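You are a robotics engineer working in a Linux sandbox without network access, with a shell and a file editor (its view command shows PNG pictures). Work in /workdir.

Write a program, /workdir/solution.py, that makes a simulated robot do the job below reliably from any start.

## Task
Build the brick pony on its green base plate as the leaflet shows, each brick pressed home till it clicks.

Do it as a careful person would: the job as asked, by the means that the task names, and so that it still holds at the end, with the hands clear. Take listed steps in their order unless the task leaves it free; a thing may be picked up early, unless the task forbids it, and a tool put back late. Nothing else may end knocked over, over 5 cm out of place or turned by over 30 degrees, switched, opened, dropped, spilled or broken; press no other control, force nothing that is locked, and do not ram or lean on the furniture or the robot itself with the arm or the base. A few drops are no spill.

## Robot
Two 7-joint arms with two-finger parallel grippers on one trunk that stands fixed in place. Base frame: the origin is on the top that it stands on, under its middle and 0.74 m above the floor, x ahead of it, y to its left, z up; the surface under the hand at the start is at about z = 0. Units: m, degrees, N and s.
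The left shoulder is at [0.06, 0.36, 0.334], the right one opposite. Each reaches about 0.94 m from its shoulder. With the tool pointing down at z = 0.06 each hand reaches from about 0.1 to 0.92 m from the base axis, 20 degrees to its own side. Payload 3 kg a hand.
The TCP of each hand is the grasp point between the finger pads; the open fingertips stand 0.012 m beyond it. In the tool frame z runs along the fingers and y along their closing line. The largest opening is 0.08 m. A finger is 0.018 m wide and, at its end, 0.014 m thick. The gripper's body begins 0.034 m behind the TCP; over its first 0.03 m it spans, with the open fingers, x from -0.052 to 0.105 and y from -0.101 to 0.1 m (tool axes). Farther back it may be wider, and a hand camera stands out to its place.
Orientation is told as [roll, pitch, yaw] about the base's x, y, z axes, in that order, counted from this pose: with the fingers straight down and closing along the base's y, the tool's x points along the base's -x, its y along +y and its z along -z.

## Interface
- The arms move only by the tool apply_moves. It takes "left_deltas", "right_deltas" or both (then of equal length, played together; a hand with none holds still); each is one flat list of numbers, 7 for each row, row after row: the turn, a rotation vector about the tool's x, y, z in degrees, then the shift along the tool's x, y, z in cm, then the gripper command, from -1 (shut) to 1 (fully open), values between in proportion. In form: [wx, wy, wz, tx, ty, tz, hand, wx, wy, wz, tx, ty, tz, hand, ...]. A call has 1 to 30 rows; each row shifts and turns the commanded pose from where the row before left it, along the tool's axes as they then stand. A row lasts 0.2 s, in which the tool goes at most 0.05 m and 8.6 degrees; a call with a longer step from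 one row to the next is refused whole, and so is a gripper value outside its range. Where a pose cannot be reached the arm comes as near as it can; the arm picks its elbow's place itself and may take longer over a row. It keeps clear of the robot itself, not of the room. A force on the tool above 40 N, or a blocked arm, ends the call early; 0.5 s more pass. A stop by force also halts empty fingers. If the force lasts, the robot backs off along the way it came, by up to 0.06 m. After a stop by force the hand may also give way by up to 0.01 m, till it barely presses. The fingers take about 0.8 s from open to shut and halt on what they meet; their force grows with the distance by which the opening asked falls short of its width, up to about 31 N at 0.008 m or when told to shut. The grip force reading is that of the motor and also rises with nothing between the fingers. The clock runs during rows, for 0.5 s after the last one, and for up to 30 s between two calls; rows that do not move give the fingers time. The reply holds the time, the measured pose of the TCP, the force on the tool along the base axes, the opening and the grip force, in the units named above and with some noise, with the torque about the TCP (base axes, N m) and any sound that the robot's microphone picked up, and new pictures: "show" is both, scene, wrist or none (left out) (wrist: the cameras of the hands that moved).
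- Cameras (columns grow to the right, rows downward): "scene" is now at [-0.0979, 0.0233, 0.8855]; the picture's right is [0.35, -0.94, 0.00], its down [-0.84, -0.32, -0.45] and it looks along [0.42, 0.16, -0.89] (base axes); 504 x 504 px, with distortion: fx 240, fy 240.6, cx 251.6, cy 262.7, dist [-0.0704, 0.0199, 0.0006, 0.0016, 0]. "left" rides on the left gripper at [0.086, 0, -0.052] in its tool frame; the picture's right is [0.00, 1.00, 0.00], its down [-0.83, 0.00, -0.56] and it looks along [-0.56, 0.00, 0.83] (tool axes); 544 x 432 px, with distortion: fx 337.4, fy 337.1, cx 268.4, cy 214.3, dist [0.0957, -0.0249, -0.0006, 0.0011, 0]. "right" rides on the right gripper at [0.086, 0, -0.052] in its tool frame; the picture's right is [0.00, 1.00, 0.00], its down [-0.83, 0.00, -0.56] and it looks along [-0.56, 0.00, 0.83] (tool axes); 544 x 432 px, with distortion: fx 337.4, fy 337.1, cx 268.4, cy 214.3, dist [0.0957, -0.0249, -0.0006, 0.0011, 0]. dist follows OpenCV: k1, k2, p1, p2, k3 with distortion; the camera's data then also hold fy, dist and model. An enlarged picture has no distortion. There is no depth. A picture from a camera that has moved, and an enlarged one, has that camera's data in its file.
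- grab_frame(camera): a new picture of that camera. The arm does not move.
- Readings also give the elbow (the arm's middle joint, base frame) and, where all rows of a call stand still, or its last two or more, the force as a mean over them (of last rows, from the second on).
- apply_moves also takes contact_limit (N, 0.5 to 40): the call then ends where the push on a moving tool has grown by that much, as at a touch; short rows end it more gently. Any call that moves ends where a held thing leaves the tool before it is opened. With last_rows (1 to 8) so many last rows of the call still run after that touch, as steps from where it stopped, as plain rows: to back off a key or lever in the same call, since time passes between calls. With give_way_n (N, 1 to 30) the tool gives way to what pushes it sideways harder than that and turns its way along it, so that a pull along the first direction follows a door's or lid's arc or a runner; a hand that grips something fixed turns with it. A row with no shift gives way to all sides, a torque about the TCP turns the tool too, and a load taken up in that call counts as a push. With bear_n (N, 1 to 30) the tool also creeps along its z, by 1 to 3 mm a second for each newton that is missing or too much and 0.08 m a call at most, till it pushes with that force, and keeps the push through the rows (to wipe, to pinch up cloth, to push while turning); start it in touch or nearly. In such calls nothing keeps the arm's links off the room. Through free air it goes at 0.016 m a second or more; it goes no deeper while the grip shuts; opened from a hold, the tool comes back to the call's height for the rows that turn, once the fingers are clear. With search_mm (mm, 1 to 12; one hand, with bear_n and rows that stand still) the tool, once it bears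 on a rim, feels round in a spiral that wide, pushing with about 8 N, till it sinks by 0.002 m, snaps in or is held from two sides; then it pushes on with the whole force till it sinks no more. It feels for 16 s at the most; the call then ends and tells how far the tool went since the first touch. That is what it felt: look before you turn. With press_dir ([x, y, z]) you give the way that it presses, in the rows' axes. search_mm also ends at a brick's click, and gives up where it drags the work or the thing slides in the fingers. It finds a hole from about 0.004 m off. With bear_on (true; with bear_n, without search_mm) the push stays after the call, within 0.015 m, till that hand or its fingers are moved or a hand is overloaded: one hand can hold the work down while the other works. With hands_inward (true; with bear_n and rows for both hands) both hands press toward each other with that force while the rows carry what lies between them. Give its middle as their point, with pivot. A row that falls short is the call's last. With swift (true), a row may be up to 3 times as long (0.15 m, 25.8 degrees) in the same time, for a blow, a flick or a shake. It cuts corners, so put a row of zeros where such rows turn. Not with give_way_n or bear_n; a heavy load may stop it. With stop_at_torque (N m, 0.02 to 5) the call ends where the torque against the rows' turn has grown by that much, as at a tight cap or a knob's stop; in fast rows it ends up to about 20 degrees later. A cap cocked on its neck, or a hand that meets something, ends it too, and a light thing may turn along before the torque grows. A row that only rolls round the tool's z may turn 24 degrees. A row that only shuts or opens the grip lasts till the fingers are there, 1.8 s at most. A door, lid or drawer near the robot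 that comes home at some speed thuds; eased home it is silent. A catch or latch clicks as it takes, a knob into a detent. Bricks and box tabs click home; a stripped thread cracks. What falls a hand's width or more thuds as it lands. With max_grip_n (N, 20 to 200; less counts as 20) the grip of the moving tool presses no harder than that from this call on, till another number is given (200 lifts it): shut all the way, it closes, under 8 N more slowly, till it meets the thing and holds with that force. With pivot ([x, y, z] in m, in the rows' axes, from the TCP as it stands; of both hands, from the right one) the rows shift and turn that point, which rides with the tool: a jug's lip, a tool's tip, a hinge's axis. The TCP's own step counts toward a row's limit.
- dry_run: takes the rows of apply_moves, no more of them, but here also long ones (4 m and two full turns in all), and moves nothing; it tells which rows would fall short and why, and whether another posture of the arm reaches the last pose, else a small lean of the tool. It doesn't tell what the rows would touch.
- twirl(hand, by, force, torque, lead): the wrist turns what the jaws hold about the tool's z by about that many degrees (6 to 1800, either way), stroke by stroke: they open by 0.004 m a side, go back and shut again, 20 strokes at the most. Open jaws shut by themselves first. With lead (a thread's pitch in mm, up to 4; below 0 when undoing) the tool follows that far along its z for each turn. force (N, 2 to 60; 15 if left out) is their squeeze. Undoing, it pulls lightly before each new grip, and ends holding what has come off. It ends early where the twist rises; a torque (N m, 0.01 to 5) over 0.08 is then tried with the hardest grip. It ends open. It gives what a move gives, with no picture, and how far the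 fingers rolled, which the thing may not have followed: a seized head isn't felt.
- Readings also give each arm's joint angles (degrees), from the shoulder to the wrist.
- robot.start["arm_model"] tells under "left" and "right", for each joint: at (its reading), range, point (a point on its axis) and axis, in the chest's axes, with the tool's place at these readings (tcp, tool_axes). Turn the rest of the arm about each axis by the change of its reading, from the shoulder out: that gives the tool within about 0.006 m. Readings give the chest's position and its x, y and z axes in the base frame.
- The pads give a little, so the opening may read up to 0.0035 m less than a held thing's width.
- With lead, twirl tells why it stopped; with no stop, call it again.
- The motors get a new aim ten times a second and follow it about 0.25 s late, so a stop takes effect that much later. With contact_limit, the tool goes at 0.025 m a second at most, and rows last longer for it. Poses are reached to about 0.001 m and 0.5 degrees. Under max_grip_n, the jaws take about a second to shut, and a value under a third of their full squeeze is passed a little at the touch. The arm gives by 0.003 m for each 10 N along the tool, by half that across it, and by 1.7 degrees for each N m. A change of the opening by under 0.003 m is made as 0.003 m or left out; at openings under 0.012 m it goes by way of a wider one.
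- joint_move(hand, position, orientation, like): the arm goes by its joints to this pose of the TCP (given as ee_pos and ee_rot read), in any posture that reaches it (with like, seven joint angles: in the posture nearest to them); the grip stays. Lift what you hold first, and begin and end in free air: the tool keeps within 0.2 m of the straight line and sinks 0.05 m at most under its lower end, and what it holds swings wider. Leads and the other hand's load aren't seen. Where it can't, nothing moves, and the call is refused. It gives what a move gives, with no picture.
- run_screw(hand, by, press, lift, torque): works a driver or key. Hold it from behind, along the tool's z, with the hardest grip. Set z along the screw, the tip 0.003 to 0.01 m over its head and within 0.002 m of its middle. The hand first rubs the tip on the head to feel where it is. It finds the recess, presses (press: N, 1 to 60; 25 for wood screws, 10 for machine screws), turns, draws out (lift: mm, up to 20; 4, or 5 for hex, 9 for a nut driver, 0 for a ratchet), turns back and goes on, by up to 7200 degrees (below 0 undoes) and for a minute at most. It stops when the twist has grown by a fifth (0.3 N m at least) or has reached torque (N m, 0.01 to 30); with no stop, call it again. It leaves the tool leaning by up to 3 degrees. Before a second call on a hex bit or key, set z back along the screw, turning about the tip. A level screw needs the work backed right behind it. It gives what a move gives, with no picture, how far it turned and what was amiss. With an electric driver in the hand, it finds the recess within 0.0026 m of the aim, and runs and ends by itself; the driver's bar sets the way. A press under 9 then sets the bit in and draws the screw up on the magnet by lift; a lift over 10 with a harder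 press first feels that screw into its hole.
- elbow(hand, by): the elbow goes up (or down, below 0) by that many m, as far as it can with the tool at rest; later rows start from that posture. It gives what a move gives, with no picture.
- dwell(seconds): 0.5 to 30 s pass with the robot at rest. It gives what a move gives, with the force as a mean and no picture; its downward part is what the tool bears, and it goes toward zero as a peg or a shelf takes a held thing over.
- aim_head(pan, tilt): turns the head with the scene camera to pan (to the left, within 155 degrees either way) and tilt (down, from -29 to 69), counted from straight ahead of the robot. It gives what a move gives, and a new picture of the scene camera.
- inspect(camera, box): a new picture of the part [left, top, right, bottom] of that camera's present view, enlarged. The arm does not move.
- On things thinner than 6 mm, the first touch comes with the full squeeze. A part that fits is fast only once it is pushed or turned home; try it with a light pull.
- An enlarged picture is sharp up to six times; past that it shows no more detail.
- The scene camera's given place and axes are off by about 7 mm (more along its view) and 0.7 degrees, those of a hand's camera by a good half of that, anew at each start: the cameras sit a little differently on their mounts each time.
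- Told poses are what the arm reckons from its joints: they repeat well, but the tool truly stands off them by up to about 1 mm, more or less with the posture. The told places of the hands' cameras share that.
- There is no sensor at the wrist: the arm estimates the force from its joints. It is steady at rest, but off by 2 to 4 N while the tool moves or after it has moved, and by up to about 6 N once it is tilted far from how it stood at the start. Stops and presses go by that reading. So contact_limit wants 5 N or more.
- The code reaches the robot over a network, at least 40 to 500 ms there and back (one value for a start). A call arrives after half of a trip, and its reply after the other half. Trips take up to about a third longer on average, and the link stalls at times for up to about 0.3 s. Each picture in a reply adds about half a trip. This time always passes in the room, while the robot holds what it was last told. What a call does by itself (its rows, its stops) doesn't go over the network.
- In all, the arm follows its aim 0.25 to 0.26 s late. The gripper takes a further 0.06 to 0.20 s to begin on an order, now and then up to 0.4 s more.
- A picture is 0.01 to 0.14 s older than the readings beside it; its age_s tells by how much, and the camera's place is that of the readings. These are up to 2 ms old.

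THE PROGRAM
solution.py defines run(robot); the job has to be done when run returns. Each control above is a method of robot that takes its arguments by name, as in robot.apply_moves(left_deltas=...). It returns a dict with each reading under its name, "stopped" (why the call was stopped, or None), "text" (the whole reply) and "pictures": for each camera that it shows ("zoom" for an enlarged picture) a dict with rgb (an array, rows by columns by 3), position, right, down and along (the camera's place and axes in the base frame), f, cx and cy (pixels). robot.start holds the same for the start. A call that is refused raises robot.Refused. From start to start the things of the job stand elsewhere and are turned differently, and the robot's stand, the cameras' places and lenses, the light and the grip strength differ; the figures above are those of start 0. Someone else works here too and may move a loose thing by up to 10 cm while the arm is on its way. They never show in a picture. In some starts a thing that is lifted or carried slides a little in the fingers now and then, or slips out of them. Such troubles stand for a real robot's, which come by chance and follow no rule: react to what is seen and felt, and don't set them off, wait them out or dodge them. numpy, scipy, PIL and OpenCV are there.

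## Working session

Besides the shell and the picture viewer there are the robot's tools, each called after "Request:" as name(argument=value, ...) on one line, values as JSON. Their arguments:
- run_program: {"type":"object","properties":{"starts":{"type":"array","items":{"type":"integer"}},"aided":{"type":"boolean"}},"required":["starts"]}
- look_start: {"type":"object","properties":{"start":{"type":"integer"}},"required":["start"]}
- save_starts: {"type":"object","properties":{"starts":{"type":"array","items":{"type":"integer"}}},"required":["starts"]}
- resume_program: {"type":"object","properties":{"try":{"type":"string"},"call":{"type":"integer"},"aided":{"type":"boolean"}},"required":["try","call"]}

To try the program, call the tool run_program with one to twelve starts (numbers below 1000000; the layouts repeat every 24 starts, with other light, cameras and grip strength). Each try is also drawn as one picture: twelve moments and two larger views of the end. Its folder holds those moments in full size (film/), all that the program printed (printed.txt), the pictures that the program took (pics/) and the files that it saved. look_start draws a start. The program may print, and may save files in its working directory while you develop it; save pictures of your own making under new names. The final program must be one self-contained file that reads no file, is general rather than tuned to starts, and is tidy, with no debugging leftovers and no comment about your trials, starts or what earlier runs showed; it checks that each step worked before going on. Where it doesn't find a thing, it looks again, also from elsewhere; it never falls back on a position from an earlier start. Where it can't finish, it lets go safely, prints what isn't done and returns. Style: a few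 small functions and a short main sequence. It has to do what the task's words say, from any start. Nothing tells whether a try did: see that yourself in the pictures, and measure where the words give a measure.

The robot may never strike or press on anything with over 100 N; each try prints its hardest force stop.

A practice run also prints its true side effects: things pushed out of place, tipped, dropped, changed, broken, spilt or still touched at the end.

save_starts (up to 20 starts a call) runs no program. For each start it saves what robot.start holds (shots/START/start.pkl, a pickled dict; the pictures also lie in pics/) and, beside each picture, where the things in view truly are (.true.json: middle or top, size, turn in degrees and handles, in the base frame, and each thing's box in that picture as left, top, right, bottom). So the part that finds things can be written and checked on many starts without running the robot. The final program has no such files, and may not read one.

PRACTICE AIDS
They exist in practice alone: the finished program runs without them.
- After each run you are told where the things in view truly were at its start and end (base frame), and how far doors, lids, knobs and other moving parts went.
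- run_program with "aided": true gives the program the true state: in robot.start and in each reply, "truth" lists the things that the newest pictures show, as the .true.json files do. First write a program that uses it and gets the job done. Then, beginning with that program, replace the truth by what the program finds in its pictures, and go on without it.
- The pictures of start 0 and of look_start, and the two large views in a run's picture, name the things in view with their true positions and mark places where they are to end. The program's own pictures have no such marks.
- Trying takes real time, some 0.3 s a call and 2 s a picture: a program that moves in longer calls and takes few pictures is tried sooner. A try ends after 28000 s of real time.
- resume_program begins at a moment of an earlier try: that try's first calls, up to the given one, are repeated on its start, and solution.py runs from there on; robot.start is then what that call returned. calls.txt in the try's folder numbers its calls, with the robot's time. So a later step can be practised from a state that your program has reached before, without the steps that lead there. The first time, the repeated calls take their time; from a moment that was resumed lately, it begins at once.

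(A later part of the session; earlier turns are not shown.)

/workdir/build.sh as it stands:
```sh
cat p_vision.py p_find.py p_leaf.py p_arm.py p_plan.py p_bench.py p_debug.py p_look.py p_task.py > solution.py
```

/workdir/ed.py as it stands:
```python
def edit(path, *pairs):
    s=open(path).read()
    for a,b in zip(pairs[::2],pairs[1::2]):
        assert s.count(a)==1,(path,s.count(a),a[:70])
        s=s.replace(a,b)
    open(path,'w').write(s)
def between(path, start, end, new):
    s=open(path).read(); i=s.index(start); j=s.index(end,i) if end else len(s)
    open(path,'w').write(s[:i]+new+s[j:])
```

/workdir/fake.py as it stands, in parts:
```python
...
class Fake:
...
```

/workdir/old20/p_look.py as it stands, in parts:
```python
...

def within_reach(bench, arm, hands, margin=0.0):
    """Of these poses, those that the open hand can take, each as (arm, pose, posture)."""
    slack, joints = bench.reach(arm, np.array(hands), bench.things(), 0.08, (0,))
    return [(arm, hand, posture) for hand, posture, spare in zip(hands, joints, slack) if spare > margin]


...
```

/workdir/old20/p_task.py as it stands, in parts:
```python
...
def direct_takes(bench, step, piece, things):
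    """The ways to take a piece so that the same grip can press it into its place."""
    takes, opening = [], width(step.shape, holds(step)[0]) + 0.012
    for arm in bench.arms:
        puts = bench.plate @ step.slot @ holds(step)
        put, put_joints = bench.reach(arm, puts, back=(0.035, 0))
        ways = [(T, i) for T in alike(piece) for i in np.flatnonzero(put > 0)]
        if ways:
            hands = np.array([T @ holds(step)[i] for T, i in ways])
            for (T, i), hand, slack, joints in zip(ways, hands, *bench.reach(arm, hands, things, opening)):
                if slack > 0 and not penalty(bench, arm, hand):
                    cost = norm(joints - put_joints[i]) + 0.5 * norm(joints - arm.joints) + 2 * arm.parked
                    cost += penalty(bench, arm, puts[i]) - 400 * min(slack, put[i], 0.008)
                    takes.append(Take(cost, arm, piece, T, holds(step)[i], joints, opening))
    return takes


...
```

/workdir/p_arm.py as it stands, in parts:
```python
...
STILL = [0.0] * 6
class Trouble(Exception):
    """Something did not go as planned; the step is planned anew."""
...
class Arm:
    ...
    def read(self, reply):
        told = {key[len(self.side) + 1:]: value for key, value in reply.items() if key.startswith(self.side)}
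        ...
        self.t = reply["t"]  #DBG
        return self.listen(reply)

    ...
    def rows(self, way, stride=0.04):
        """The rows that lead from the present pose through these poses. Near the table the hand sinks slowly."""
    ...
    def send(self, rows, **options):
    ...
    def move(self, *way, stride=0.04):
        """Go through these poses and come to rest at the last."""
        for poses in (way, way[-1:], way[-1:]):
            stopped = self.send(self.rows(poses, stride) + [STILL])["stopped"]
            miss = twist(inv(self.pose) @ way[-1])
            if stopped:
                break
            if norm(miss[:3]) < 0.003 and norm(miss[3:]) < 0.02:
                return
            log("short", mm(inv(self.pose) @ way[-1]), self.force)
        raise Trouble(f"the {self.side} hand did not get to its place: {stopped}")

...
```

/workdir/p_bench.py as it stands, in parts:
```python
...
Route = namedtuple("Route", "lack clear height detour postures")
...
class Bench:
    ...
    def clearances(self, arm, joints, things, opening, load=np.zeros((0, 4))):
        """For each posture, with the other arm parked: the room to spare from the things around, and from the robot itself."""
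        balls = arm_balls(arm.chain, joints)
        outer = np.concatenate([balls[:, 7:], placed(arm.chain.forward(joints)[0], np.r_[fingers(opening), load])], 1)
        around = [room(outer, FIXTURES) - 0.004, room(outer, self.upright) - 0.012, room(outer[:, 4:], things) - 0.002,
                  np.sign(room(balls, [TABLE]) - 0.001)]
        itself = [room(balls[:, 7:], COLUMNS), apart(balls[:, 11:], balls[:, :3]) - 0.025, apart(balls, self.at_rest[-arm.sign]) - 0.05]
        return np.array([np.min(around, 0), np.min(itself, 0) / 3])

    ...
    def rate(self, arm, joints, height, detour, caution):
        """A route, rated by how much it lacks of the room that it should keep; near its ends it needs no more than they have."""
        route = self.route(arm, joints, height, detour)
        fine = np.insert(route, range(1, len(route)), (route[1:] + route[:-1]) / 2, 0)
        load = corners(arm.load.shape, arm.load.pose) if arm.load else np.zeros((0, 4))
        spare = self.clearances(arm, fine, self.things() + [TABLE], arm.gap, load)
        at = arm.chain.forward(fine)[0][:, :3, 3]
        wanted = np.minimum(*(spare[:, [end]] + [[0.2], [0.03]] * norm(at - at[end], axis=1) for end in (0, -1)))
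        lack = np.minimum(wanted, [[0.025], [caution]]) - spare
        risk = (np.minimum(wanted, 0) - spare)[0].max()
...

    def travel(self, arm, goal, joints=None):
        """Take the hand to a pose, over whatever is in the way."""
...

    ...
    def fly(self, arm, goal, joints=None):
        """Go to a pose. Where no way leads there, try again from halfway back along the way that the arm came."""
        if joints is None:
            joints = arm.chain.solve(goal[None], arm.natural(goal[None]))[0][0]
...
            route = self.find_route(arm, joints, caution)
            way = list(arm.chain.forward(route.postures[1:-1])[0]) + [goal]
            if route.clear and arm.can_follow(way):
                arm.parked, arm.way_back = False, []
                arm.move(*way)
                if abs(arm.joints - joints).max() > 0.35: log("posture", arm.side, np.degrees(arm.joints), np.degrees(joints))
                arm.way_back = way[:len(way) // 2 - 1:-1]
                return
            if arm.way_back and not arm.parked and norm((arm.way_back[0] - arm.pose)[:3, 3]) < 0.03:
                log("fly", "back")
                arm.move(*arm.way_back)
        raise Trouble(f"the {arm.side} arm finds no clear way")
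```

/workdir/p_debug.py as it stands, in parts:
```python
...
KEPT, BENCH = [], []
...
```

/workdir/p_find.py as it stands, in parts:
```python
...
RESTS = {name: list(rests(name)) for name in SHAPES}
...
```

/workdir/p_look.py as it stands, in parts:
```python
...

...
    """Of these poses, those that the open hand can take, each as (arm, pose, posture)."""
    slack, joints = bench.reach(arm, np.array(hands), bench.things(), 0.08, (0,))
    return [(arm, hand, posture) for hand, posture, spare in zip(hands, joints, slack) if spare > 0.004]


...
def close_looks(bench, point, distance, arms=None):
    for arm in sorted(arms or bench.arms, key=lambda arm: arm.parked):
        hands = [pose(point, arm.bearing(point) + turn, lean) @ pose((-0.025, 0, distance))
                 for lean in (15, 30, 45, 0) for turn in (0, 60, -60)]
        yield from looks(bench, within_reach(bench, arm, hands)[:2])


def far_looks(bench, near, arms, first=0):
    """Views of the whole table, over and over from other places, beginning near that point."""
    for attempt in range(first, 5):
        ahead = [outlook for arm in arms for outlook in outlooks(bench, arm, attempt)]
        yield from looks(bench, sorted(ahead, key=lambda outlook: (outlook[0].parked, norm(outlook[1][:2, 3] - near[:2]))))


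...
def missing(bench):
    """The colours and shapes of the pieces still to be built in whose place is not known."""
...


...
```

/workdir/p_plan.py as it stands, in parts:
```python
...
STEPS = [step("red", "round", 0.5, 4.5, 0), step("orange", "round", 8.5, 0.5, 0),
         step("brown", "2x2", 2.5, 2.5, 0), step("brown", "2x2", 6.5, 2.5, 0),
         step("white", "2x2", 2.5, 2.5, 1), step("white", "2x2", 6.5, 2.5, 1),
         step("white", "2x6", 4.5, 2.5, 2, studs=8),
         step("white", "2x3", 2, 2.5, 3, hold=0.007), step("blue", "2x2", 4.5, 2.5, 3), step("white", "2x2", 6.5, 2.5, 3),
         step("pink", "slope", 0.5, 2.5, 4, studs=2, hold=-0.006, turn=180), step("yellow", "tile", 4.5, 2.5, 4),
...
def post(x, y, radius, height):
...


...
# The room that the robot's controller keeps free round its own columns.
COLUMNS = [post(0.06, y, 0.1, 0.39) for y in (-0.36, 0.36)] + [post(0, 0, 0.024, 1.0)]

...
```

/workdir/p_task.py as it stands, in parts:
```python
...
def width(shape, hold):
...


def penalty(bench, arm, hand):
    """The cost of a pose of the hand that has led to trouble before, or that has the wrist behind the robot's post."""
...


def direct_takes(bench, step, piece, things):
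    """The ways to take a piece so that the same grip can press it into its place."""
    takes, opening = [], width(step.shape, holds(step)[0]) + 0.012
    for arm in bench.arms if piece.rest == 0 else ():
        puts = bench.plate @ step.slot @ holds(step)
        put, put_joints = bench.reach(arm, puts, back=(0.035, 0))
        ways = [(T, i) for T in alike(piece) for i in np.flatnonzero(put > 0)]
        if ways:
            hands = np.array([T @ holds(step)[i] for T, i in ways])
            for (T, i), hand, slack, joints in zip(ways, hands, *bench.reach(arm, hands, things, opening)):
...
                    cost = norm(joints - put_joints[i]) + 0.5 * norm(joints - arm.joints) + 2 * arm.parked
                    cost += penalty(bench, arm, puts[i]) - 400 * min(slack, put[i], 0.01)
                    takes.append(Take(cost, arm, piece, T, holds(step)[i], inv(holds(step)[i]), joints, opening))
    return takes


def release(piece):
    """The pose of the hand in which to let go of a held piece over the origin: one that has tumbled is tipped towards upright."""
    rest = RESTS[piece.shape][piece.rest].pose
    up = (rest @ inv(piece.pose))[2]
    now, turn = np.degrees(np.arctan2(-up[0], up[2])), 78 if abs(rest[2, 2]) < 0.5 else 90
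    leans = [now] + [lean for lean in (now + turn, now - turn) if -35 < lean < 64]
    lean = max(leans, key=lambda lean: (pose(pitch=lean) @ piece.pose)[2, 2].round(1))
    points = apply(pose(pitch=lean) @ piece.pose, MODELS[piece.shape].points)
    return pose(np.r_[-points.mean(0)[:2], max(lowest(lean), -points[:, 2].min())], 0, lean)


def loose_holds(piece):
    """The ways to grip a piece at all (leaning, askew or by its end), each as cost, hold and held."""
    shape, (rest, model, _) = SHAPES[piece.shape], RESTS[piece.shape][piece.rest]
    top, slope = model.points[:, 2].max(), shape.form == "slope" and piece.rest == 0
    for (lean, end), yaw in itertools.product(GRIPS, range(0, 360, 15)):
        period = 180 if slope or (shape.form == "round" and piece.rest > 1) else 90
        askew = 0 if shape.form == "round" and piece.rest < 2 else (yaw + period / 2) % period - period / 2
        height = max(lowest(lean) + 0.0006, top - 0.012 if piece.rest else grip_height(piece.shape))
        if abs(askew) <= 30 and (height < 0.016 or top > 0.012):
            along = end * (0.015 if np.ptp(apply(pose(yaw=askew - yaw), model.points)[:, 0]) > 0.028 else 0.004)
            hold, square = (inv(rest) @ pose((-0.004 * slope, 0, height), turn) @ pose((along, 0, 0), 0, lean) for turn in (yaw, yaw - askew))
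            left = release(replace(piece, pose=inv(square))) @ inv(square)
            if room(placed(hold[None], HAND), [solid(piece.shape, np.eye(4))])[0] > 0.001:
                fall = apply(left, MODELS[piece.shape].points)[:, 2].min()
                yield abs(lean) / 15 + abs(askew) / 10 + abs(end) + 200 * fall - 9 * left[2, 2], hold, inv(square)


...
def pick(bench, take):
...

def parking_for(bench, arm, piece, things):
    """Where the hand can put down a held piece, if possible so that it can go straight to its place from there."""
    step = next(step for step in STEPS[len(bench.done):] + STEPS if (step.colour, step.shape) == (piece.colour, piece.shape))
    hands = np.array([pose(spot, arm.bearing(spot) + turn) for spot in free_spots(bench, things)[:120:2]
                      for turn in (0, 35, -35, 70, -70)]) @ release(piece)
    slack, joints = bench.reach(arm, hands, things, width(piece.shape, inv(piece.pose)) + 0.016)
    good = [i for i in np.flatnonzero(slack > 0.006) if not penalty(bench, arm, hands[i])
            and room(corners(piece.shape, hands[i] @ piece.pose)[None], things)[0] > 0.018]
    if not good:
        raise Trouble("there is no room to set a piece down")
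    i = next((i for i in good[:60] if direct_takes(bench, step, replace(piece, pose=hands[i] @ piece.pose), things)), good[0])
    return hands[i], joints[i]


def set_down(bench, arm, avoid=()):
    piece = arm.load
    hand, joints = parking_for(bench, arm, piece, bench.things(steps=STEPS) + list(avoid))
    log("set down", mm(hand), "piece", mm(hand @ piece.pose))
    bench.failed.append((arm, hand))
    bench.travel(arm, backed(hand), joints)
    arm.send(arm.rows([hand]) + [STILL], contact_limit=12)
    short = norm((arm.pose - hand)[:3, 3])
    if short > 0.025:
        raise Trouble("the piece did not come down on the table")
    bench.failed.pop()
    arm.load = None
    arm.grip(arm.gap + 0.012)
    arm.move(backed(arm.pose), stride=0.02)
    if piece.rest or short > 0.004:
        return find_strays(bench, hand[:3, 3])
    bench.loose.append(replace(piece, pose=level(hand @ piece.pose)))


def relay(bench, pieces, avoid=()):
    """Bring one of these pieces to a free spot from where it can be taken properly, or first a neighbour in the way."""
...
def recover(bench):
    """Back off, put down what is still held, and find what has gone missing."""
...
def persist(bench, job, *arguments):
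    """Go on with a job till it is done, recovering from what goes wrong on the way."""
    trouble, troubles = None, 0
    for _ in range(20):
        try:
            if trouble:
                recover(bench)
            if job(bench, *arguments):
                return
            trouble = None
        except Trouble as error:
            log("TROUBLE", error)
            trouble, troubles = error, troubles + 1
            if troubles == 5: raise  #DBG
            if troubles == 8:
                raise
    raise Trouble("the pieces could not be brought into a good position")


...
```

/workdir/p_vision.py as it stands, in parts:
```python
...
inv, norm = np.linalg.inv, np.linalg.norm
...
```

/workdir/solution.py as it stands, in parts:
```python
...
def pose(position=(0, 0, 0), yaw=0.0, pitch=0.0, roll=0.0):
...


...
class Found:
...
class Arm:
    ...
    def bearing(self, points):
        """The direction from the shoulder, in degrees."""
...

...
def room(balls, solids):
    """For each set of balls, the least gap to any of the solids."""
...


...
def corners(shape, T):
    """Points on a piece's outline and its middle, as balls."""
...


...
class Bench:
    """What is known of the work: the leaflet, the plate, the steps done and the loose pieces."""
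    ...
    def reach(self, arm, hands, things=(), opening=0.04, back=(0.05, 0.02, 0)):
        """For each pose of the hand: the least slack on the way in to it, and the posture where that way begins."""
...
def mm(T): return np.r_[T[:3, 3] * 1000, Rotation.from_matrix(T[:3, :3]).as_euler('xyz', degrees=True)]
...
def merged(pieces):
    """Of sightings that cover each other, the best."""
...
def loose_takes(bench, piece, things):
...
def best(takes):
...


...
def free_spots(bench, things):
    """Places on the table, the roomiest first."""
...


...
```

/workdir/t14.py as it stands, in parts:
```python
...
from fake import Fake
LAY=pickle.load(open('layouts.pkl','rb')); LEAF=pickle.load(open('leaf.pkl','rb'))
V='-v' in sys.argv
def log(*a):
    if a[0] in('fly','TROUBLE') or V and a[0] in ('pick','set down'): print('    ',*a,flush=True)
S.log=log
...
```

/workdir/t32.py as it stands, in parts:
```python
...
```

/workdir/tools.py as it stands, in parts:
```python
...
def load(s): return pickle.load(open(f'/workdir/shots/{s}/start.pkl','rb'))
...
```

```bash
cd /workdir && python - <<'E'
from ed import *
edit('p_plan.py','post(0.06, y, 0.108, 0.39)','post(0.06, y, 0.1, 0.39)','post(0, 0, 0.035, 1.0)]','post(0, 0, 0.024, 1.0)]')
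edit('p_bench.py','self.at_rest[-arm.sign]) - 0.062]','self.at_rest[-arm.sign]) - 0.05]','np.min(itself, 0) / 2]','np.min(itself, 0) / 3]',
'for caution in (0.005, 0.015, 0.025):','for caution in (0.008, 0.013, 0.018):',
'''        return Route((np.maximum(lack - 0.002, 0) ** 2).sum() + max(risk - 0.002, 0), risk < 0.002, height, detour, route)''',
'''        return Route((np.maximum(lack * [[1], [3]] - 0.002, 0) ** 2).sum() + max(risk - 0.002, 0), risk < 0.002, height, detour, route)''')
edit('p_look.py','def within_reach(bench, arm, hands, margin=0.0):','def within_reach(bench, arm, hands):','if spare > margin]','if spare > 0.004]','within_reach(bench, arm, hands, 0.005)[:2]','within_reach(bench, arm, hands)[:2]')
edit('p_task.py','''                if slack > 0 and not penalty(bench, arm, hand):''','''                if slack > 0.003 and not penalty(bench, arm, hand):''')
E
sh build.sh; export OMP_NUM_THREADS=1; (timeout 570 python t32.py > a.txt 2>&1; timeout 380 python t14.py 13 4 10 1 >> a.txt 2>&1 &) & timeout 560 python t14.py 3 7 12 17 0 > b.txt 2>&1; cut -c1-200 a.txt; grep -v "True h" b.txt | cut -c1-200
```

```text
1 2x6 [ 181. -217.  134.] 17 right [ 46. 119.] cost -6.0 slack 0.0052
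1 round [174. 416.  45.] 51 left [56. 15.] cost -7.4 slack 0.0079
1 slope [173. 292. -26.] 66 right [ 56. -26.] cost -7.3 slack 0.0077
2 plate [ 177. -422.   77.] 31 right [ 51. -13.] cost -7.1 slack 0.0064
2 2x2 [ 63. 136.  54.] 68 right [15. 54.] cost -9.1 slack 0.0026
3 2x2 [  13. -152.   -3.] 41 left [28. -3.] cost -7.3 slack 0.0003
3 slope [159. 439. -78.] 15 left [56. 87.] cost -5.6 slack 0.0072
4 2x2 [ 173. -368.   34.] 17 left [56. 34.] cost -5.2 slack 0.0024
4 slope [  73. -137.  113.] 3 left [ 15. -52.] cost -7.3 slack 0.0020
5 2x6 [ 251. -358.   91.] 18 right [ 46. -74.] cost -5.9 slack 0.0061
5 slope [ 88. -26. -85.] 18 left [ 46. -70.] cost -6.7 slack 0.0081
6 slope [ 162. -194.  -38.] 56 left [  0. 127.] cost -7.5 slack 0.0001
7 2x2 [ 172. -367.   -3.] 13 right [56. -3.] cost -5.4 slack 0.0029
7 2x2 [  45. -222.   73.] 22 right [56. 58.] cost -6.1 slack 0.0059
8 2x2 [ 109. -239.   82.] 53 right [56. 82.] cost -6.9 slack 0.0041
10 2x2 [ 143. -435.   62.] 9 right [ 56. -28.] cost -5.3 slack 0.0027
12 2x6 [  99. -181.   84.] 9 left [  0. -96.] cost -9.8 slack 0.0019
13 2x6 [ 116. -188.  138.] 2 left [ -0. -57.] cost -8.0 slack 0.0013
14 slope [ 213.  347. -107.] 16 left [51. 43.] cost -6.1 slack 0.0102
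15 slope [ 206. -437.   46.] 27 right [46. 16.] cost -6.8 slack 0.0096
17 2x2 [ 166. -299.   76.] 54 right [ 56. -14.] cost -6.3 slack 0.0051
17 2x2 [ 160. -417.   54.] 15 right [ 56. -36.] cost -5.6 slack 0.0034
18 slope [212. 336.  99.] 42 left [ 56. -66.] cost -6.4 slack 0.0090
19 peg [ 76. 224.   1.] 49 right [-28. 136.] cost -8.1 slack 0.0023
20 slope [189. 422.  80.] 25 left [56. 65.] cost -7.0 slack 0.0094
21 2x2 [ 158. -283.   15.] 70 right [56. 15.] cost -6.7 slack 0.0062
     fly right [213.68 287.33  62.15  -0.   -28.   165.35] trials 11 lack 0.0000 True h 0.19 [ 0.11 -0.03  0.01 -0.06  0.    0.06  0.06 -0.01  0.02]
     fly left [ 330.7   100.89   59.57    0.    -28.   -117.12] trials 7 lack 0.0000 True h 0.19 [-0.03  0.11 -0.    0.    0.    0.   -0.02  0.05  0.03]
13 relays 7 ['cleared 0'] sim 469 33s
     fly right [360.13 314.71  68.    -0.    -0.   -21.46] trials 11 lack 0.0094 True h 0.35 [ 0.01 -0.03 -0.05 -0.04  0.03  0.03  0.08  0.    0.03]
     fly right [263.16  91.48  47.33  -0.    56.    65.78] trials 6 lack 0.0039 True h 0.15 [ 0.    0.    0.    0.    0.    0.    0.01 -0.    0.  ]
4 relays 9 ['slide left [0.08 0.01 0.  ] lean 0 after 1', 'cleared 0'] sim 558 61s
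     fly left [ 322.34  -65.21   57.4    -0.     38.   -125.01] trials 18 lack 0.0085 True h 0.35 [-0.03  0.11 -0.    0.    0.    0.   -0.02  0.05  0.03]
     fly left [ 185.24 -150.7    68.     -0.     -0.    -35.4 ] trials 10 lack 0.0000 True h 0.19 [ 0.    0.02  0.01 -0.02  0.02 -0.   -0.01  0.02 -0.  ]
     fly left [ 444.06 -130.61  171.6     0.     -0.   -124.59] trials 7 lack 0.0014 True h 0.19 [-0.02  0.02  0.   -0.   -0.   -0.    0.01  0.02  0.01]
     fly left [  96.75 -136.75   62.82    0.     15.    -31.55] trials 6 lack 0.0073 True h 0.19 [ 0.09 -0.13  0.07  0.15 -0.08 -0.01  0.02  0.03 -0.03]
     fly left [ 340.    -40.     62.6    -0.      0.   -145.01] trials 5 lack 0.0065 True h 0.15 [ 0.    0.    0.   -0.01  0.01 -0.   -0.03 -0.03  0.02]
     fly left [ 428.17 -153.66  185.4     0.     -0.   -124.59] trials 6 lack 0.0087 True h 0.19 [-0.04 -0.03  0.03 -0.03  0.04  0.13  0.    0.    0.  ]
10 relays 7 ['slide left [ 0.02  0.09 -0.  ] lean 0 after 0', 'cleared 0'] sim 506 49s
     TROUBLE there is no room to set a piece down
     TROUBLE there is no room to set a piece down
     TROUBLE there is no room to set a piece down
     TROUBLE there is no room to set a piece down
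     TROUBLE there is no room to set a piece down
1 relays 0 ['cleared 0', 'FAILED there is no room to set a piece down at 1'] sim 40 10s
     TROUBLE the left hand did not get to its place: None
     TROUBLE the left hand did not get to its place: None
3 relays 8 ['cleared 0'] sim 498 42s
7 relays 10 ['slide left [0.02 0.17 0.  ] lean -0 after 1', 'cleared 0'] sim 613 64s
12 relays 10 ['slide left [ 0.13 -0.14  0.  ] lean 46 after 3', 'cleared 0'] sim 526 73s
17 relays 10 ['slide left [ 0.13 -0.05  0.  ] lean -0 after 0', 'cleared 0'] sim 630 70s
0 relays 7 ['slide left [ 0.19 -0.18  0.  ] lean 46 after 3', 'cleared 0'] sim 515 81s
```

```bash
cd /workdir && export OMP_NUM_THREADS=1; python t14.py 1 -v 2>&1 | head -3 | cut -c1-200; timeout 300 python t14.py 3 -v | grep -B3 -A2 TROUBLE | cut -c1-200; cat > t33.py <<'E'
import solution as S, time, pickle, numpy as np, sys
from fake import Fake
LAY=pickle.load(open('layouts.pkl','rb')); LEAF=pickle.load(open('leaf.pkl','rb'))
s=1
b=S.Bench(Fake(S,s)); b.leaflet=LEAF[s]; L=LAY[s]; b.plate=[p for p in L if p[1]=='base'][0][2]
b.loose=S.merged([S.Found(*p,50) for p in L if p[1]!='base' and p[0]!='red'])
p=[p for p in b.loose if p.colour=='orange'][0]
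t=S.best(S.loose_takes(b,p,b.things(p))); b.loose.remove(p); piece=S.replace(p,pose=t.held); arm=t.arm
things=b.things(steps=S.STEPS); sp=S.free_spots(b,things); print(len(sp),S.mm(b.plate))
hands=np.array([S.pose(spot,arm.bearing(spot)+turn) for spot in sp for turn in (0,35,-35,70,-70)])@S.release(piece)
sl,j=b.reach(arm,hands,things,0.048)
for i in np.argsort(-sl)[:10]: print(i//5,S.mm(hands[i]),'%.4f'%sl[i],S.room(S.corners(piece.shape,hands[i]@piece.pose)[None],things))
E
python t33.py
```

```text
     pick round right [428.62 -11.35  18.    -0.    -0.    14.27]
     pick round left [181.51 428.8   19.38  -0.    56.    60.19]
     TROUBLE there is no room to set a piece down
     pick round left [392.66 379.51  18.    -0.    -0.     9.54]
     pick 2x2 left [370.3   59.84  18.    -0.    -0.    12.74]
     pick 2x2 left [348.96 490.86  18.    -0.     0.    66.2 ]
     TROUBLE the left hand did not get to its place: None
     pick 2x2 left [ 348.96  490.86   18.      0.     -0.   -113.8 ]
     TROUBLE the left hand did not get to its place: None
     pick 2x2 left [348.96 490.86  18.    -0.    15.    66.2 ]
     pick 2x2 left [360.    20.    18.     0.     0.    21.43]
187 [306.73  82.29   0.    -0.    -0.    78.16]
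165 [ 274.99 -260.55   19.38    0.     56.     -2.12] 0.0197 [0.02]
178 [ 254.96 -281.12   19.38    0.     56.     -4.29] 0.0149 [0.02]
103 [ 295.   -239.96   19.38   -0.     56.      0.14] 0.0112 [0.04]
27 [ 272.44 -168.38   19.38    0.     56.    -33.96] 0.0074 [0.05]
157 [ 275.   -220.25   19.38    0.     56.     -0.97] 0.0063 [0.02]
97 [ 295.   -260.12   19.38    0.     56.     -0.46] 0.0060 [0.04]
70 [ 295.   -219.8    19.38   -0.     56.      0.78] 0.0053 [0.04]
155 [ 214.94 -161.29   19.38    0.     56.     -4.93] 0.0033 [0.02]
89 [ 214.96 -141.14   19.38    0.     56.     -4.35] 0.0033 [0.04]
86 [ 391.23 -152.17   19.38    0.     56.   -125.78] 0.0033 [0.03]
```

```bash
cd /workdir && python - <<'E'
from ed import *
between('p_task.py','def parking_for','def set_down(','''def parking_for(bench, arm, piece, things):
    """Where the hand can put down a held piece, if possible so that it can go straight to its place from there."""
    step = next(step for step in STEPS[len(bench.done):] + STEPS if (step.colour, step.shape) == (piece.colour, piece.shape))
    spots = free_spots(bench, things)
    for some, margin in ((spots[:120:2], 0.006), (spots, 0.002)):
        hands = np.array([pose(spot, arm.bearing(spot) + turn) for spot in some for turn in (0, 35, -35, 70, -70)]) @ release(piece)
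        slack, joints = bench.reach(arm, hands, things, width(piece.shape, inv(piece.pose)) + 0.016)
        good = [i for i in np.flatnonzero(slack > margin) if not penalty(bench, arm, hands[i])
                and room(corners(piece.shape, hands[i] @ piece.pose)[None], things)[0] > 0.012 + margin]
        if good:
            i = next((i for i in good[:60] if direct_takes(bench, step, replace(piece, pose=hands[i] @ piece.pose), things)), good[0])
            return hands[i], joints[i]
    raise Trouble("there is no room to set a piece down")


''')
edit('p_arm.py','log("short", mm(inv(self.pose) @ way[-1]), self.force)','log("short", mm(inv(self.pose) @ way[-1]), self.force, np.degrees(self.joints).round())')
edit('t14.py',"V and a[0] in ('pick','set down')","V and a[0] in ('pick','set down','short','posture')")
E
sh build.sh; export OMP_NUM_THREADS=1; timeout 300 python t14.py 3 -v | grep -B6 -A2 TROUBLE | cut -c1-200
```

```text
     pick round left [392.66 379.51  18.    -0.    -0.     9.54]
     pick 2x2 left [370.3   59.84  18.    -0.    -0.    12.74]
     pick 2x2 left [348.96 490.86  18.    -0.     0.    66.2 ]
     short [-2.21  2.06 -1.21  0.2   0.22 -0.  ] [0. 0. 0.] [-12.   3. -11. 169.   5.   7.  39.]
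     short [-2.23  2.1  -1.16  0.21  0.22  0.  ] [0. 0. 0.] [-13.   3. -10. 169.   4.   7.  39.]
     short [-2.28  2.13 -1.18  0.21  0.23  0.  ] [0. 0. 0.] [-15.   3.  -9. 169.   4.   7.  39.]
     TROUBLE the left hand did not get to its place: None
     pick 2x2 left [ 348.96  490.86   18.      0.     -0.   -113.8 ]
     short [ 2.47 -2.17 -1.24 -0.21 -0.24 -0.  ] [0. 0. 0.] [ -29.    3.    4.  169.   -2.    7. -137.]
     short [ 2.47 -2.17 -1.25 -0.22 -0.24 -0.  ] [0. 0. 0.] [ -28.    3.    4.  169.   -2.    7. -137.]
     short [ 2.48 -2.18 -1.25 -0.22 -0.25 -0.  ] [0. 0. 0.] [ -28.    3.    3.  169.   -1.    7. -137.]
     TROUBLE the left hand did not get to its place: None
     pick 2x2 left [348.96 490.86  18.    -0.    15.    66.2 ]
     pick 2x2 left [360.    20.    18.     0.     0.    21.43]
```

```bash
cd /workdir && cat > e5.py <<'E'

SIGN = [1]
def turn_to(bench, kind, goal):
    pieces = [p for p in bench.loose if (p.colour, p.shape) == kind]
    if kind in missing(bench): raise Trouble("lost")
    piece = min(pieces, key=lambda p: (round(p.pose[2, 2], 1), norm(p.pose[:2, 3] - [0.33, 0])))
    log("state", kind, piece.rest, mm(piece.pose))
    COUNT[0] += 1
    if (piece.rest == 0 if goal > 0 else piece.pose[2, 2] < -0.5) or COUNT[0] > 5:
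        return True
    SIGN[0] = goal
    relay(bench, [piece])

COUNT = [0]
def toss(bench, kind):
    piece = min((p for p in bench.loose if (p.colour, p.shape) == kind), key=lambda p: norm(p.pose[:2, 3] - [0.33, 0]))
    take = best(loose_takes(bench, piece, bench.things(piece))); pick(bench, take); arm = take.arm
    spot = free_spots(bench, bench.things())[0]
    H = pose(spot + [0, 0, 0.14], arm.bearing(spot), bench.dice.uniform(15, 45))
    bench.travel(arm, H @ pose((0, -0.04, 0)))
    arm.load = None; arm.opening = arm.gap + 0.02
    arm.send(arm.rows([H @ pose((0, 0.05, 0))], 0.02) + [STILL])
    recover(bench)

def run(robot):
    bench = Bench(robot); BENCH.append(bench)
    persist(bench, survey)
    x = robot.start["right_ee_pos"]
    plans = [([("white", "2x3"), ("yellow", "tile"), ("white", "peg")], [("pink", "slope"), ("red", "round"), ("white", "1x2"), ("blue", "2x2")]),
             ([("pink", "slope"), ("orange", "round"), ("white", "1x2")], [("pink", "plate"), ("white", "peg"), ("brown", "2x2"), ("white", "2x3")]),
             ([("pink", "plate"), ("white", "2x6"), ("brown", "2x2")], [("white", "slope"), ("white", "2x2"), ("yellow", "tile"), ("white", "peg")])]
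    flips, tosses = plans[KEY[round(float(x[0]), 2), round(float(x[1]), 2)]]
    for kind in flips + tosses:
        log("=====", kind)
        try:
            COUNT[0] = 0
            persist(bench, turn_to, kind, -1) if kind in flips else toss(bench, kind)
            COUNT[0] = 0; SIGN[0] = 1
            persist(bench, turn_to, kind, 1)
        except Trouble as t:
            log("GAVE UP", t); SIGN[0] = 1
            if kind in missing(bench): STEPS.remove(next(s for s in STEPS if (s.colour, s.shape) == kind))
            with contextlib.suppress(Trouble): recover(bench)
    print("." * 1500)
E
python - <<'E'
from tools import load
key={}
for i,s in enumerate((22,19,9)):
    x=load(s)['right_ee_pos']; key[round(float(x[0]),2),round(float(x[1]),2)]=i
src=''.join(open(f).read() for f in 'p_vision.py p_find.py p_leaf.py p_arm.py p_plan.py p_bench.py p_debug.py p_look.py p_task.py e5.py'.split())
for a,b in (('(pose(pitch=lean) @ piece.pose)[2, 2].round(1)','SIGN[0] * (pose(pitch=lean) @ piece.pose)[2, 2].round(1)'),('- 9 * left[2, 2]','- 9 * SIGN[0] * left[2, 2]'),
  ('78 if abs(rest[2, 2]) < 0.5 else 90','78 if abs(rest[2, 2]) < 0.5 and SIGN[0] > 0 else 90'),('if piece.rest or short > 0.004:','if piece.rest or short > 0.004 or SIGN[0] < 0:'),
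  ('if direct_takes(bench, step, replace(piece, pose=hands[i] @ piece.pose), things))','if False)'),('for attempt in range(first, 5):','for attempt in range(first, 3 if first else 1):'),('if troubles == 5: raise','if troubles == 3: raise')):
    assert src.count(a)==1,a; src=src.replace(a,b)
open('solution.py','w').write(src+'\nKEY = %r\n'%key); print(key)
E
python -c "import solution"
```

```text
{(0.48, 0.06): 0, (0.58, -0.08): 1, (0.54, -0.28): 2}
```

Request:
run_program(starts=[22,19,9])

```text
start 22: the program ran to its end; ended at 1710 s after 718 calls; force stops 0; side effects: none; picture: runs/022_start22/film.png
truly, at the start (base frame, m): green base plate middle [0.403, 0.004, 0.005], turned 43.0 degrees; orange round brick middle [0.198, -0.002, 0.012], turned 92.0 degrees; red round brick middle [0.574, 0.247, 0.012], turned -17.0 degrees; brown two-by-two brick middle [0.405, 0.472, 0.012], turned -92.0 degrees; brown two-by-two brick middle [0.526, 0.387, 0.012], turned -57.0 degrees; white two-by-two brick middle [0.405, -0.207, 0.012], turned -97.0 degrees; white two-by-two brick middle [0.448, -0.125, 0.012], turned 41.0 degrees; white two-by-six brick middle [0.265, -0.036, 0.012], turned 71.0 degrees; white two-by-three brick middle [0.461, 0.159, 0.012], turned -92.0 degrees; blue two-by-two brick middle [0.281, -0.213, 0.012], turned 66.0 degrees; white two-by-two brick middle [0.324, 0.165, 0.012], turned -140.0 degrees; pink two-by-two sloped brick middle [0.167, -0.077, 0.012], turned -95.0 degrees; yellow two-by-two building tile middle [0.211, 0.171, 0.003], turned -93.0 degrees; white two-by-two brick middle [0.197, 0.354, 0.012], turned 154.0 degrees; white two-by-three brick middle [0.474, 0.253, 0.012], turned -54.0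 degrees; pink two-by-two sloped brick middle [0.134, 0.174, 0.012], turned -70.0 degrees
truly, at the end (base frame, m): green base plate middle [0.403, 0.004, 0.005], turned 43.0 degrees; orange round brick middle [0.198, -0.002, 0.012], turned 92.0 degrees; red round brick middle [0.344, -0.279, 0.012], turned -167.0 degrees; brown two-by-two brick middle [0.405, 0.472, 0.012], turned -92.0 degrees; brown two-by-two brick middle [0.526, 0.387, 0.012], turned -57.0 degrees; white two-by-two brick middle [0.405, -0.207, 0.012], turned -97.0 degrees; white two-by-two brick middle [0.448, -0.125, 0.012], turned 41.0 degrees; white two-by-six brick middle [0.266, -0.034, 0.012], turned 71.0 degrees; white two-by-three brick middle [0.18, -0.222, 0.012], turned 85.0 degrees; blue two-by-two brick middle [0.257, -0.159, 0.012], turned 65.0 degrees; white two-by-two brick middle [0.324, 0.165, 0.012], turned -140.0 degrees; pink two-by-two sloped brick middle [0.322, 0.263, 0.012], turned -131.0 degrees; yellow two-by-two building tile middle [0.261, 0.24, 0.016], turned -51.0 degrees; white two-by-two brick middle [0.197, 0.354, 0.012], turned 154.0 degrees; white two-by-three brick middle [0.474, 0.253, 0.012], turned -54.0 degrees; pink two-by-two sloped brick middle [0.134, 0.174, 0.012], turned -70.0 degrees
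.82   15.46    3.75  143.61    5.09   48.67 -174.  ]
[135 1674] piece [ 0.29 -0.46 -0.    0.    0.    0.82] 0.89
[135 1674] colours {'white': 0.05, 'blue': 0.81, 'brown': 0.0}
[135 1678] grip 0.0316 [ 0.49 -0.23 -0.03  0.19 -0.2  -0.2 ] [ 1.17 -0.04  3.56]
[135 1679] set down [ 264.23 -161.97   15.08   -0.     50.    -25.  ] piece [ 262.79 -161.3     3.29    0.    -12.    -25.  ]
[135 1692] posture right [ 77.5  34.6 -52.8 144.7  60.2  79.5  -4.5] [  0.27  20.74  18.93 148.51  32.86  55.27  15.65]
[135 1702] posture right [ 87.4 -28.2 -45.8 158.8 -22.2  59.4  18. ] [ 44.11 -20.41  -0.01 159.57  -0.    55.85   0.01]
[136 1702] missing {('blue', '2x2'): 1}
[136 1702]   found blue 2x2 0 [ 257.34 -159.52   -0.     -0.      0.     65.41] 70
[136 1710] posture right [ 94.7 -11.7 -54.3 166.8 -17.5  36.4  12.3] [ 45.44  -7.26  -0.01 167.12   0.    35.15   0.01]
[137 1710]   confirmed [('blue', '2x2', 0, 86)]
[137 1710] state ('blue', '2x2') 0 [ 257.33 -159.5    -0.     -0.      0.     65.46]
.........................................................................................................................................................................................................................................................................................................................................................................................................................................................................................................................................................................................................................................................................................................................................................................................................................................................................................................................................................................................................................................................................................................................................................................................................................................................................................................................................................................................................................................................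...................................................................................................

start 19: the program ran to its end; ended at 1414 s after 568 calls; force stops 0; side effects: none; picture: runs/022_start19/film.png
truly, at the start (base frame, m): green base plate middle [0.299, -0.103, 0.005], turned -90.0 degrees; orange round brick middle [0.457, 0.101, 0.012], turned 178.0 degrees; red round brick middle [0.459, -0.121, 0.012], turned -166.0 degrees; brown two-by-two brick middle [0.471, 0.259, 0.012], turned -98.0 degrees; brown two-by-two brick middle [0.353, 0.146, 0.012], turned -10.0 degrees; white two-by-two brick middle [0.265, -0.503, 0.012], turned -139.0 degrees; white two-by-two brick middle [0.444, -0.264, 0.012], turned -159.0 degrees; white two-by-six brick middle [0.265, -0.241, 0.012], turned -140.0 degrees; white two-by-three brick middle [0.279, 0.25, 0.012], turned 142.0 degrees; blue two-by-two brick middle [0.213, -0.109, 0.012], turned 141.0 degrees; white two-by-two brick middle [0.391, -0.182, 0.012], turned -143.0 degrees; pink two-by-two sloped brick middle [0.08, 0.099, 0.012], turned 170.0 degrees; yellow two-by-two building tile middle [0.121, -0.071, 0.003], turned -163.0 degrees; white two-by-two brick middle [0.176, 0.156, 0.012], turned -49.0 degrees; white two-by-three brick middle [0.408, 0.016, 0.012], turned 179.0 degrees; pink two-by-two sloped brick middle [0.309, 0.052, 0.012], turned 13.0 degrees
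truly, at the end (base frame, m): green base plate middle [0.299, -0.103, 0.005], turned -90.0 degrees; orange round brick middle [0.439, 0.103, 0.012], turned -173.0 degrees; red round brick middle [0.459, -0.121, 0.012], turned -166.0 degrees; brown two-by-two brick middle [0.471, 0.259, 0.012], turned -98.0 degrees; brown two-by-two brick middle [0.343, 0.185, 0.012], turned -6.0 degrees; white two-by-two brick middle [0.444, -0.264, 0.012], turned -159.0 degrees; white two-by-six brick middle [0.265, -0.241, 0.012], turned -140.0 degrees; white two-by-three brick middle [0.281, 0.252, 0.012], turned 139.0 degrees; blue two-by-two brick middle [0.213, -0.109, 0.012], turned 141.0 degrees; white two-by-two brick middle [0.391, -0.182, 0.012], turned -143.0 degrees; pink two-by-two sloped brick middle [0.08, 0.099, 0.012], turned 170.0 degrees; yellow two-by-two building tile middle [0.121, -0.071, 0.003], turned -163.0 degrees; white two-by-two brick middle [0.176, 0.156, 0.012], turned -49.0 degrees; white two-by-three brick middle [0.404, 0.342, 0.012], turned 27.0 degrees; pink two-by-two sloped brick middle [0.171, 0.088, 0.012], turned -170.0 degrees; white one-by-two brick middle [0.299, -0.319, 0.012], turned 119.0 degrees
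3', 2, 110)]
[107 1359] plate seen [ 298.07 -102.3    -0.66    0.21    0.     89.55] 0.9166071398575989 0.9166506423296317
[107 1359] state ('white', '2x3') 2 [351.47  60.98  23.8  152.66 -90.     0.  ]
[107 1359] pick white 2x3 2 left [361.82  55.63  35.6    0.   -28.   137.66] hold [ 11.8    0.    11.65 -29.72  58.52 -25.96]
[107 1374] posture left [  15.3   27.2   29.4  124.9  -13.6   60.3 -167.1] [  44.04   23.72    0.68  125.24    0.99   59.02 -178.32]
[108 1374] piece [-0.59 -0.06 -0.   -0.   -0.   -0.38] 0.85
[108 1374] colours {'white': 0.05}
[108 1379] grip 0.0348 [ 0.21  0.55  0.11  0.11 -0.3   0.02] [0.5  1.81 1.04]
[108 1381] set down [410.71 346.59  18.7    0.    50.    31.63] piece [402.75 341.69   4.95   0.   -12.    31.63]
[109 1406] missing {('white', '2x3'): 1}
[109 1406]   found white 2x3 0 [402.99 341.32   0.     0.    -0.    26.89] 131
[110 1414]   confirmed [('white', '2x3', 0, 131)]
[110 1414] state ('white', '2x3') 0 [279.5  252.45  -0.    -0.     0.   138.58]
.........................................................................................................................................................................................................................................................................................................................................................................................................................................................................................................................................................................................................................................................................................................................................................................................................................................................................................................................................................................................................................................................................................................................................................................................................................................................................................................................................................................................................................................................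...................................................................................................

start 9: the program ran to its end; ended at 1963 s after 812 calls; force stops 1, the hardest at 46 N; side effects: none; picture: runs/022_start9/film.png
truly, at the start (base frame, m): green base plate middle [0.303, -0.113, 0.005], turned -180.0 degrees; orange round brick middle [0.437, -0.08, 0.012], turned 155.0 degrees; red round brick middle [0.461, 0.188, 0.012], turned -93.0 degrees; brown two-by-two brick middle [0.191, 0.07, 0.012], turned -124.0 degrees; brown two-by-two brick middle [0.262, 0.108, 0.012], turned -150.0 degrees; white two-by-two brick middle [0.08, -0.107, 0.012], turned 59.0 degrees; white two-by-two brick middle [0.294, -0.257, 0.012], turned -123.0 degrees; white two-by-six brick middle [0.353, -0.478, 0.012], turned -1.0 degrees; white two-by-three brick middle [0.108, -0.039, 0.012], turned 16.0 degrees; blue two-by-two brick middle [0.438, -0.243, 0.012], turned 152.0 degrees; white two-by-two brick middle [0.479, -0.143, 0.012], turned 24.0 degrees; pink two-by-two sloped brick middle [0.218, 0.224, 0.012], turned -153.0 degrees; yellow two-by-two building tile middle [0.226, -0.231, 0.003], turned 37.0 degrees; white two-by-two brick middle [0.395, 0.178, 0.012], turned -110.0 degrees; white two-by-three brick middle [0.331, 0.036, 0.012], turned 72.0 degrees; pink two-by-two sloped brick middle [0.131, 0.16, 0.012], turned 143.0 degrees
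truly, at the end (base frame, m): green base plate middle [0.303, -0.113, 0.005], turned -180.0 degrees; orange round brick middle [0.437, -0.08, 0.012], turned 155.0 degrees; red round brick middle [0.461, 0.188, 0.012], turned -93.0 degrees; brown two-by-two brick middle [0.415, 0.08, 0.016], turned 84.0 degrees; brown two-by-two brick middle [0.24, 0.04, 0.012], turned 30.0 degrees; white two-by-two brick middle [0.417, 0.279, 0.012], turned 113.0 degrees; white two-by-two brick middle [0.294, -0.257, 0.012], turned -123.0 degrees; white two-by-six brick middle [0.262, -0.048, 0.023], turned 124.0 degrees; white two-by-three brick middle [0.257, 0.336, 0.024], turned 30.0 degrees; blue two-by-two brick middle [0.438, -0.243, 0.012], turned 152.0 degrees; white two-by-two brick middle [0.479, -0.143, 0.012], turned 24.0 degrees; pink two-by-two sloped brick middle [0.218, 0.224, 0.012], turned -153.0 degrees; yellow two-by-two building tile middle [0.144, 0.099, 0.003], turned -64.0 degrees; white two-by-two brick middle [0.134, 0.197, 0.012], turned -147.0 degrees; white two-by-three brick middle [0.331, 0.036, 0.012], turned 72.0 degrees; pink two-by-two sloped brick middle [0.411, -0.02, 0.006], turned 60.0 degrees
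6.8 -168.9] [ -23.68   10.5    19.92  155.64   34.48   35.9  -155.8 ]
[147 1922] piece [-0.27 -0.13  0.   -0.    0.    0.82] 0.86
[147 1922] colours {'white': 0.13}
[147 1926] grip 0.0149 [ 0.03  0.48 -0.38  0.06  0.1   0.12] [-2.13  0.6   0.32]
[147 1927] set down [ 383.65 -327.13   14.61   -0.     50.    -62.87] piece [ 381.34 -322.62    1.83   -0.    -12.    -62.87]
[147 1939] posture right [ 45.2  44.9 -58.1 137.5  66.2  89.2  -4.1] [-35.84  24.28  19.03 141.9   32.09  57.1   19.03]
[147 1950] posture right [ 116.7   36.7 -109.3  150.6   35.9   65.6  -29.1] [  5.8  -13.03   0.   152.47   0.01  55.58  -0.  ]
[148 1950] missing {('white', 'peg'): 1}
[148 1950]   found white peg 0 [ 380.14 -324.92    0.      0.     -0.     -0.77] 16
[148 1962] posture right [102.6  23.3 -88.4 157.6  36.6  44.7 -26.7] [  6.25  -1.58   0.   159.89   0.01  36.7   -0.  ]
[149 1962]   confirmed [('white', 'peg', 0, 15)]
[149 1962] state ('white', 'peg') 0 [ 380.8  -325.31    0.     -0.     -0.     -1.69]
.........................................................................................................................................................................................................................................................................................................................................................................................................................................................................................................................................................................................................................................................................................................................................................................................................................................................................................................................................................................................................................................................................................................................................................................................................................................................................................................................................................................................................................................................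...................................................................................................
```

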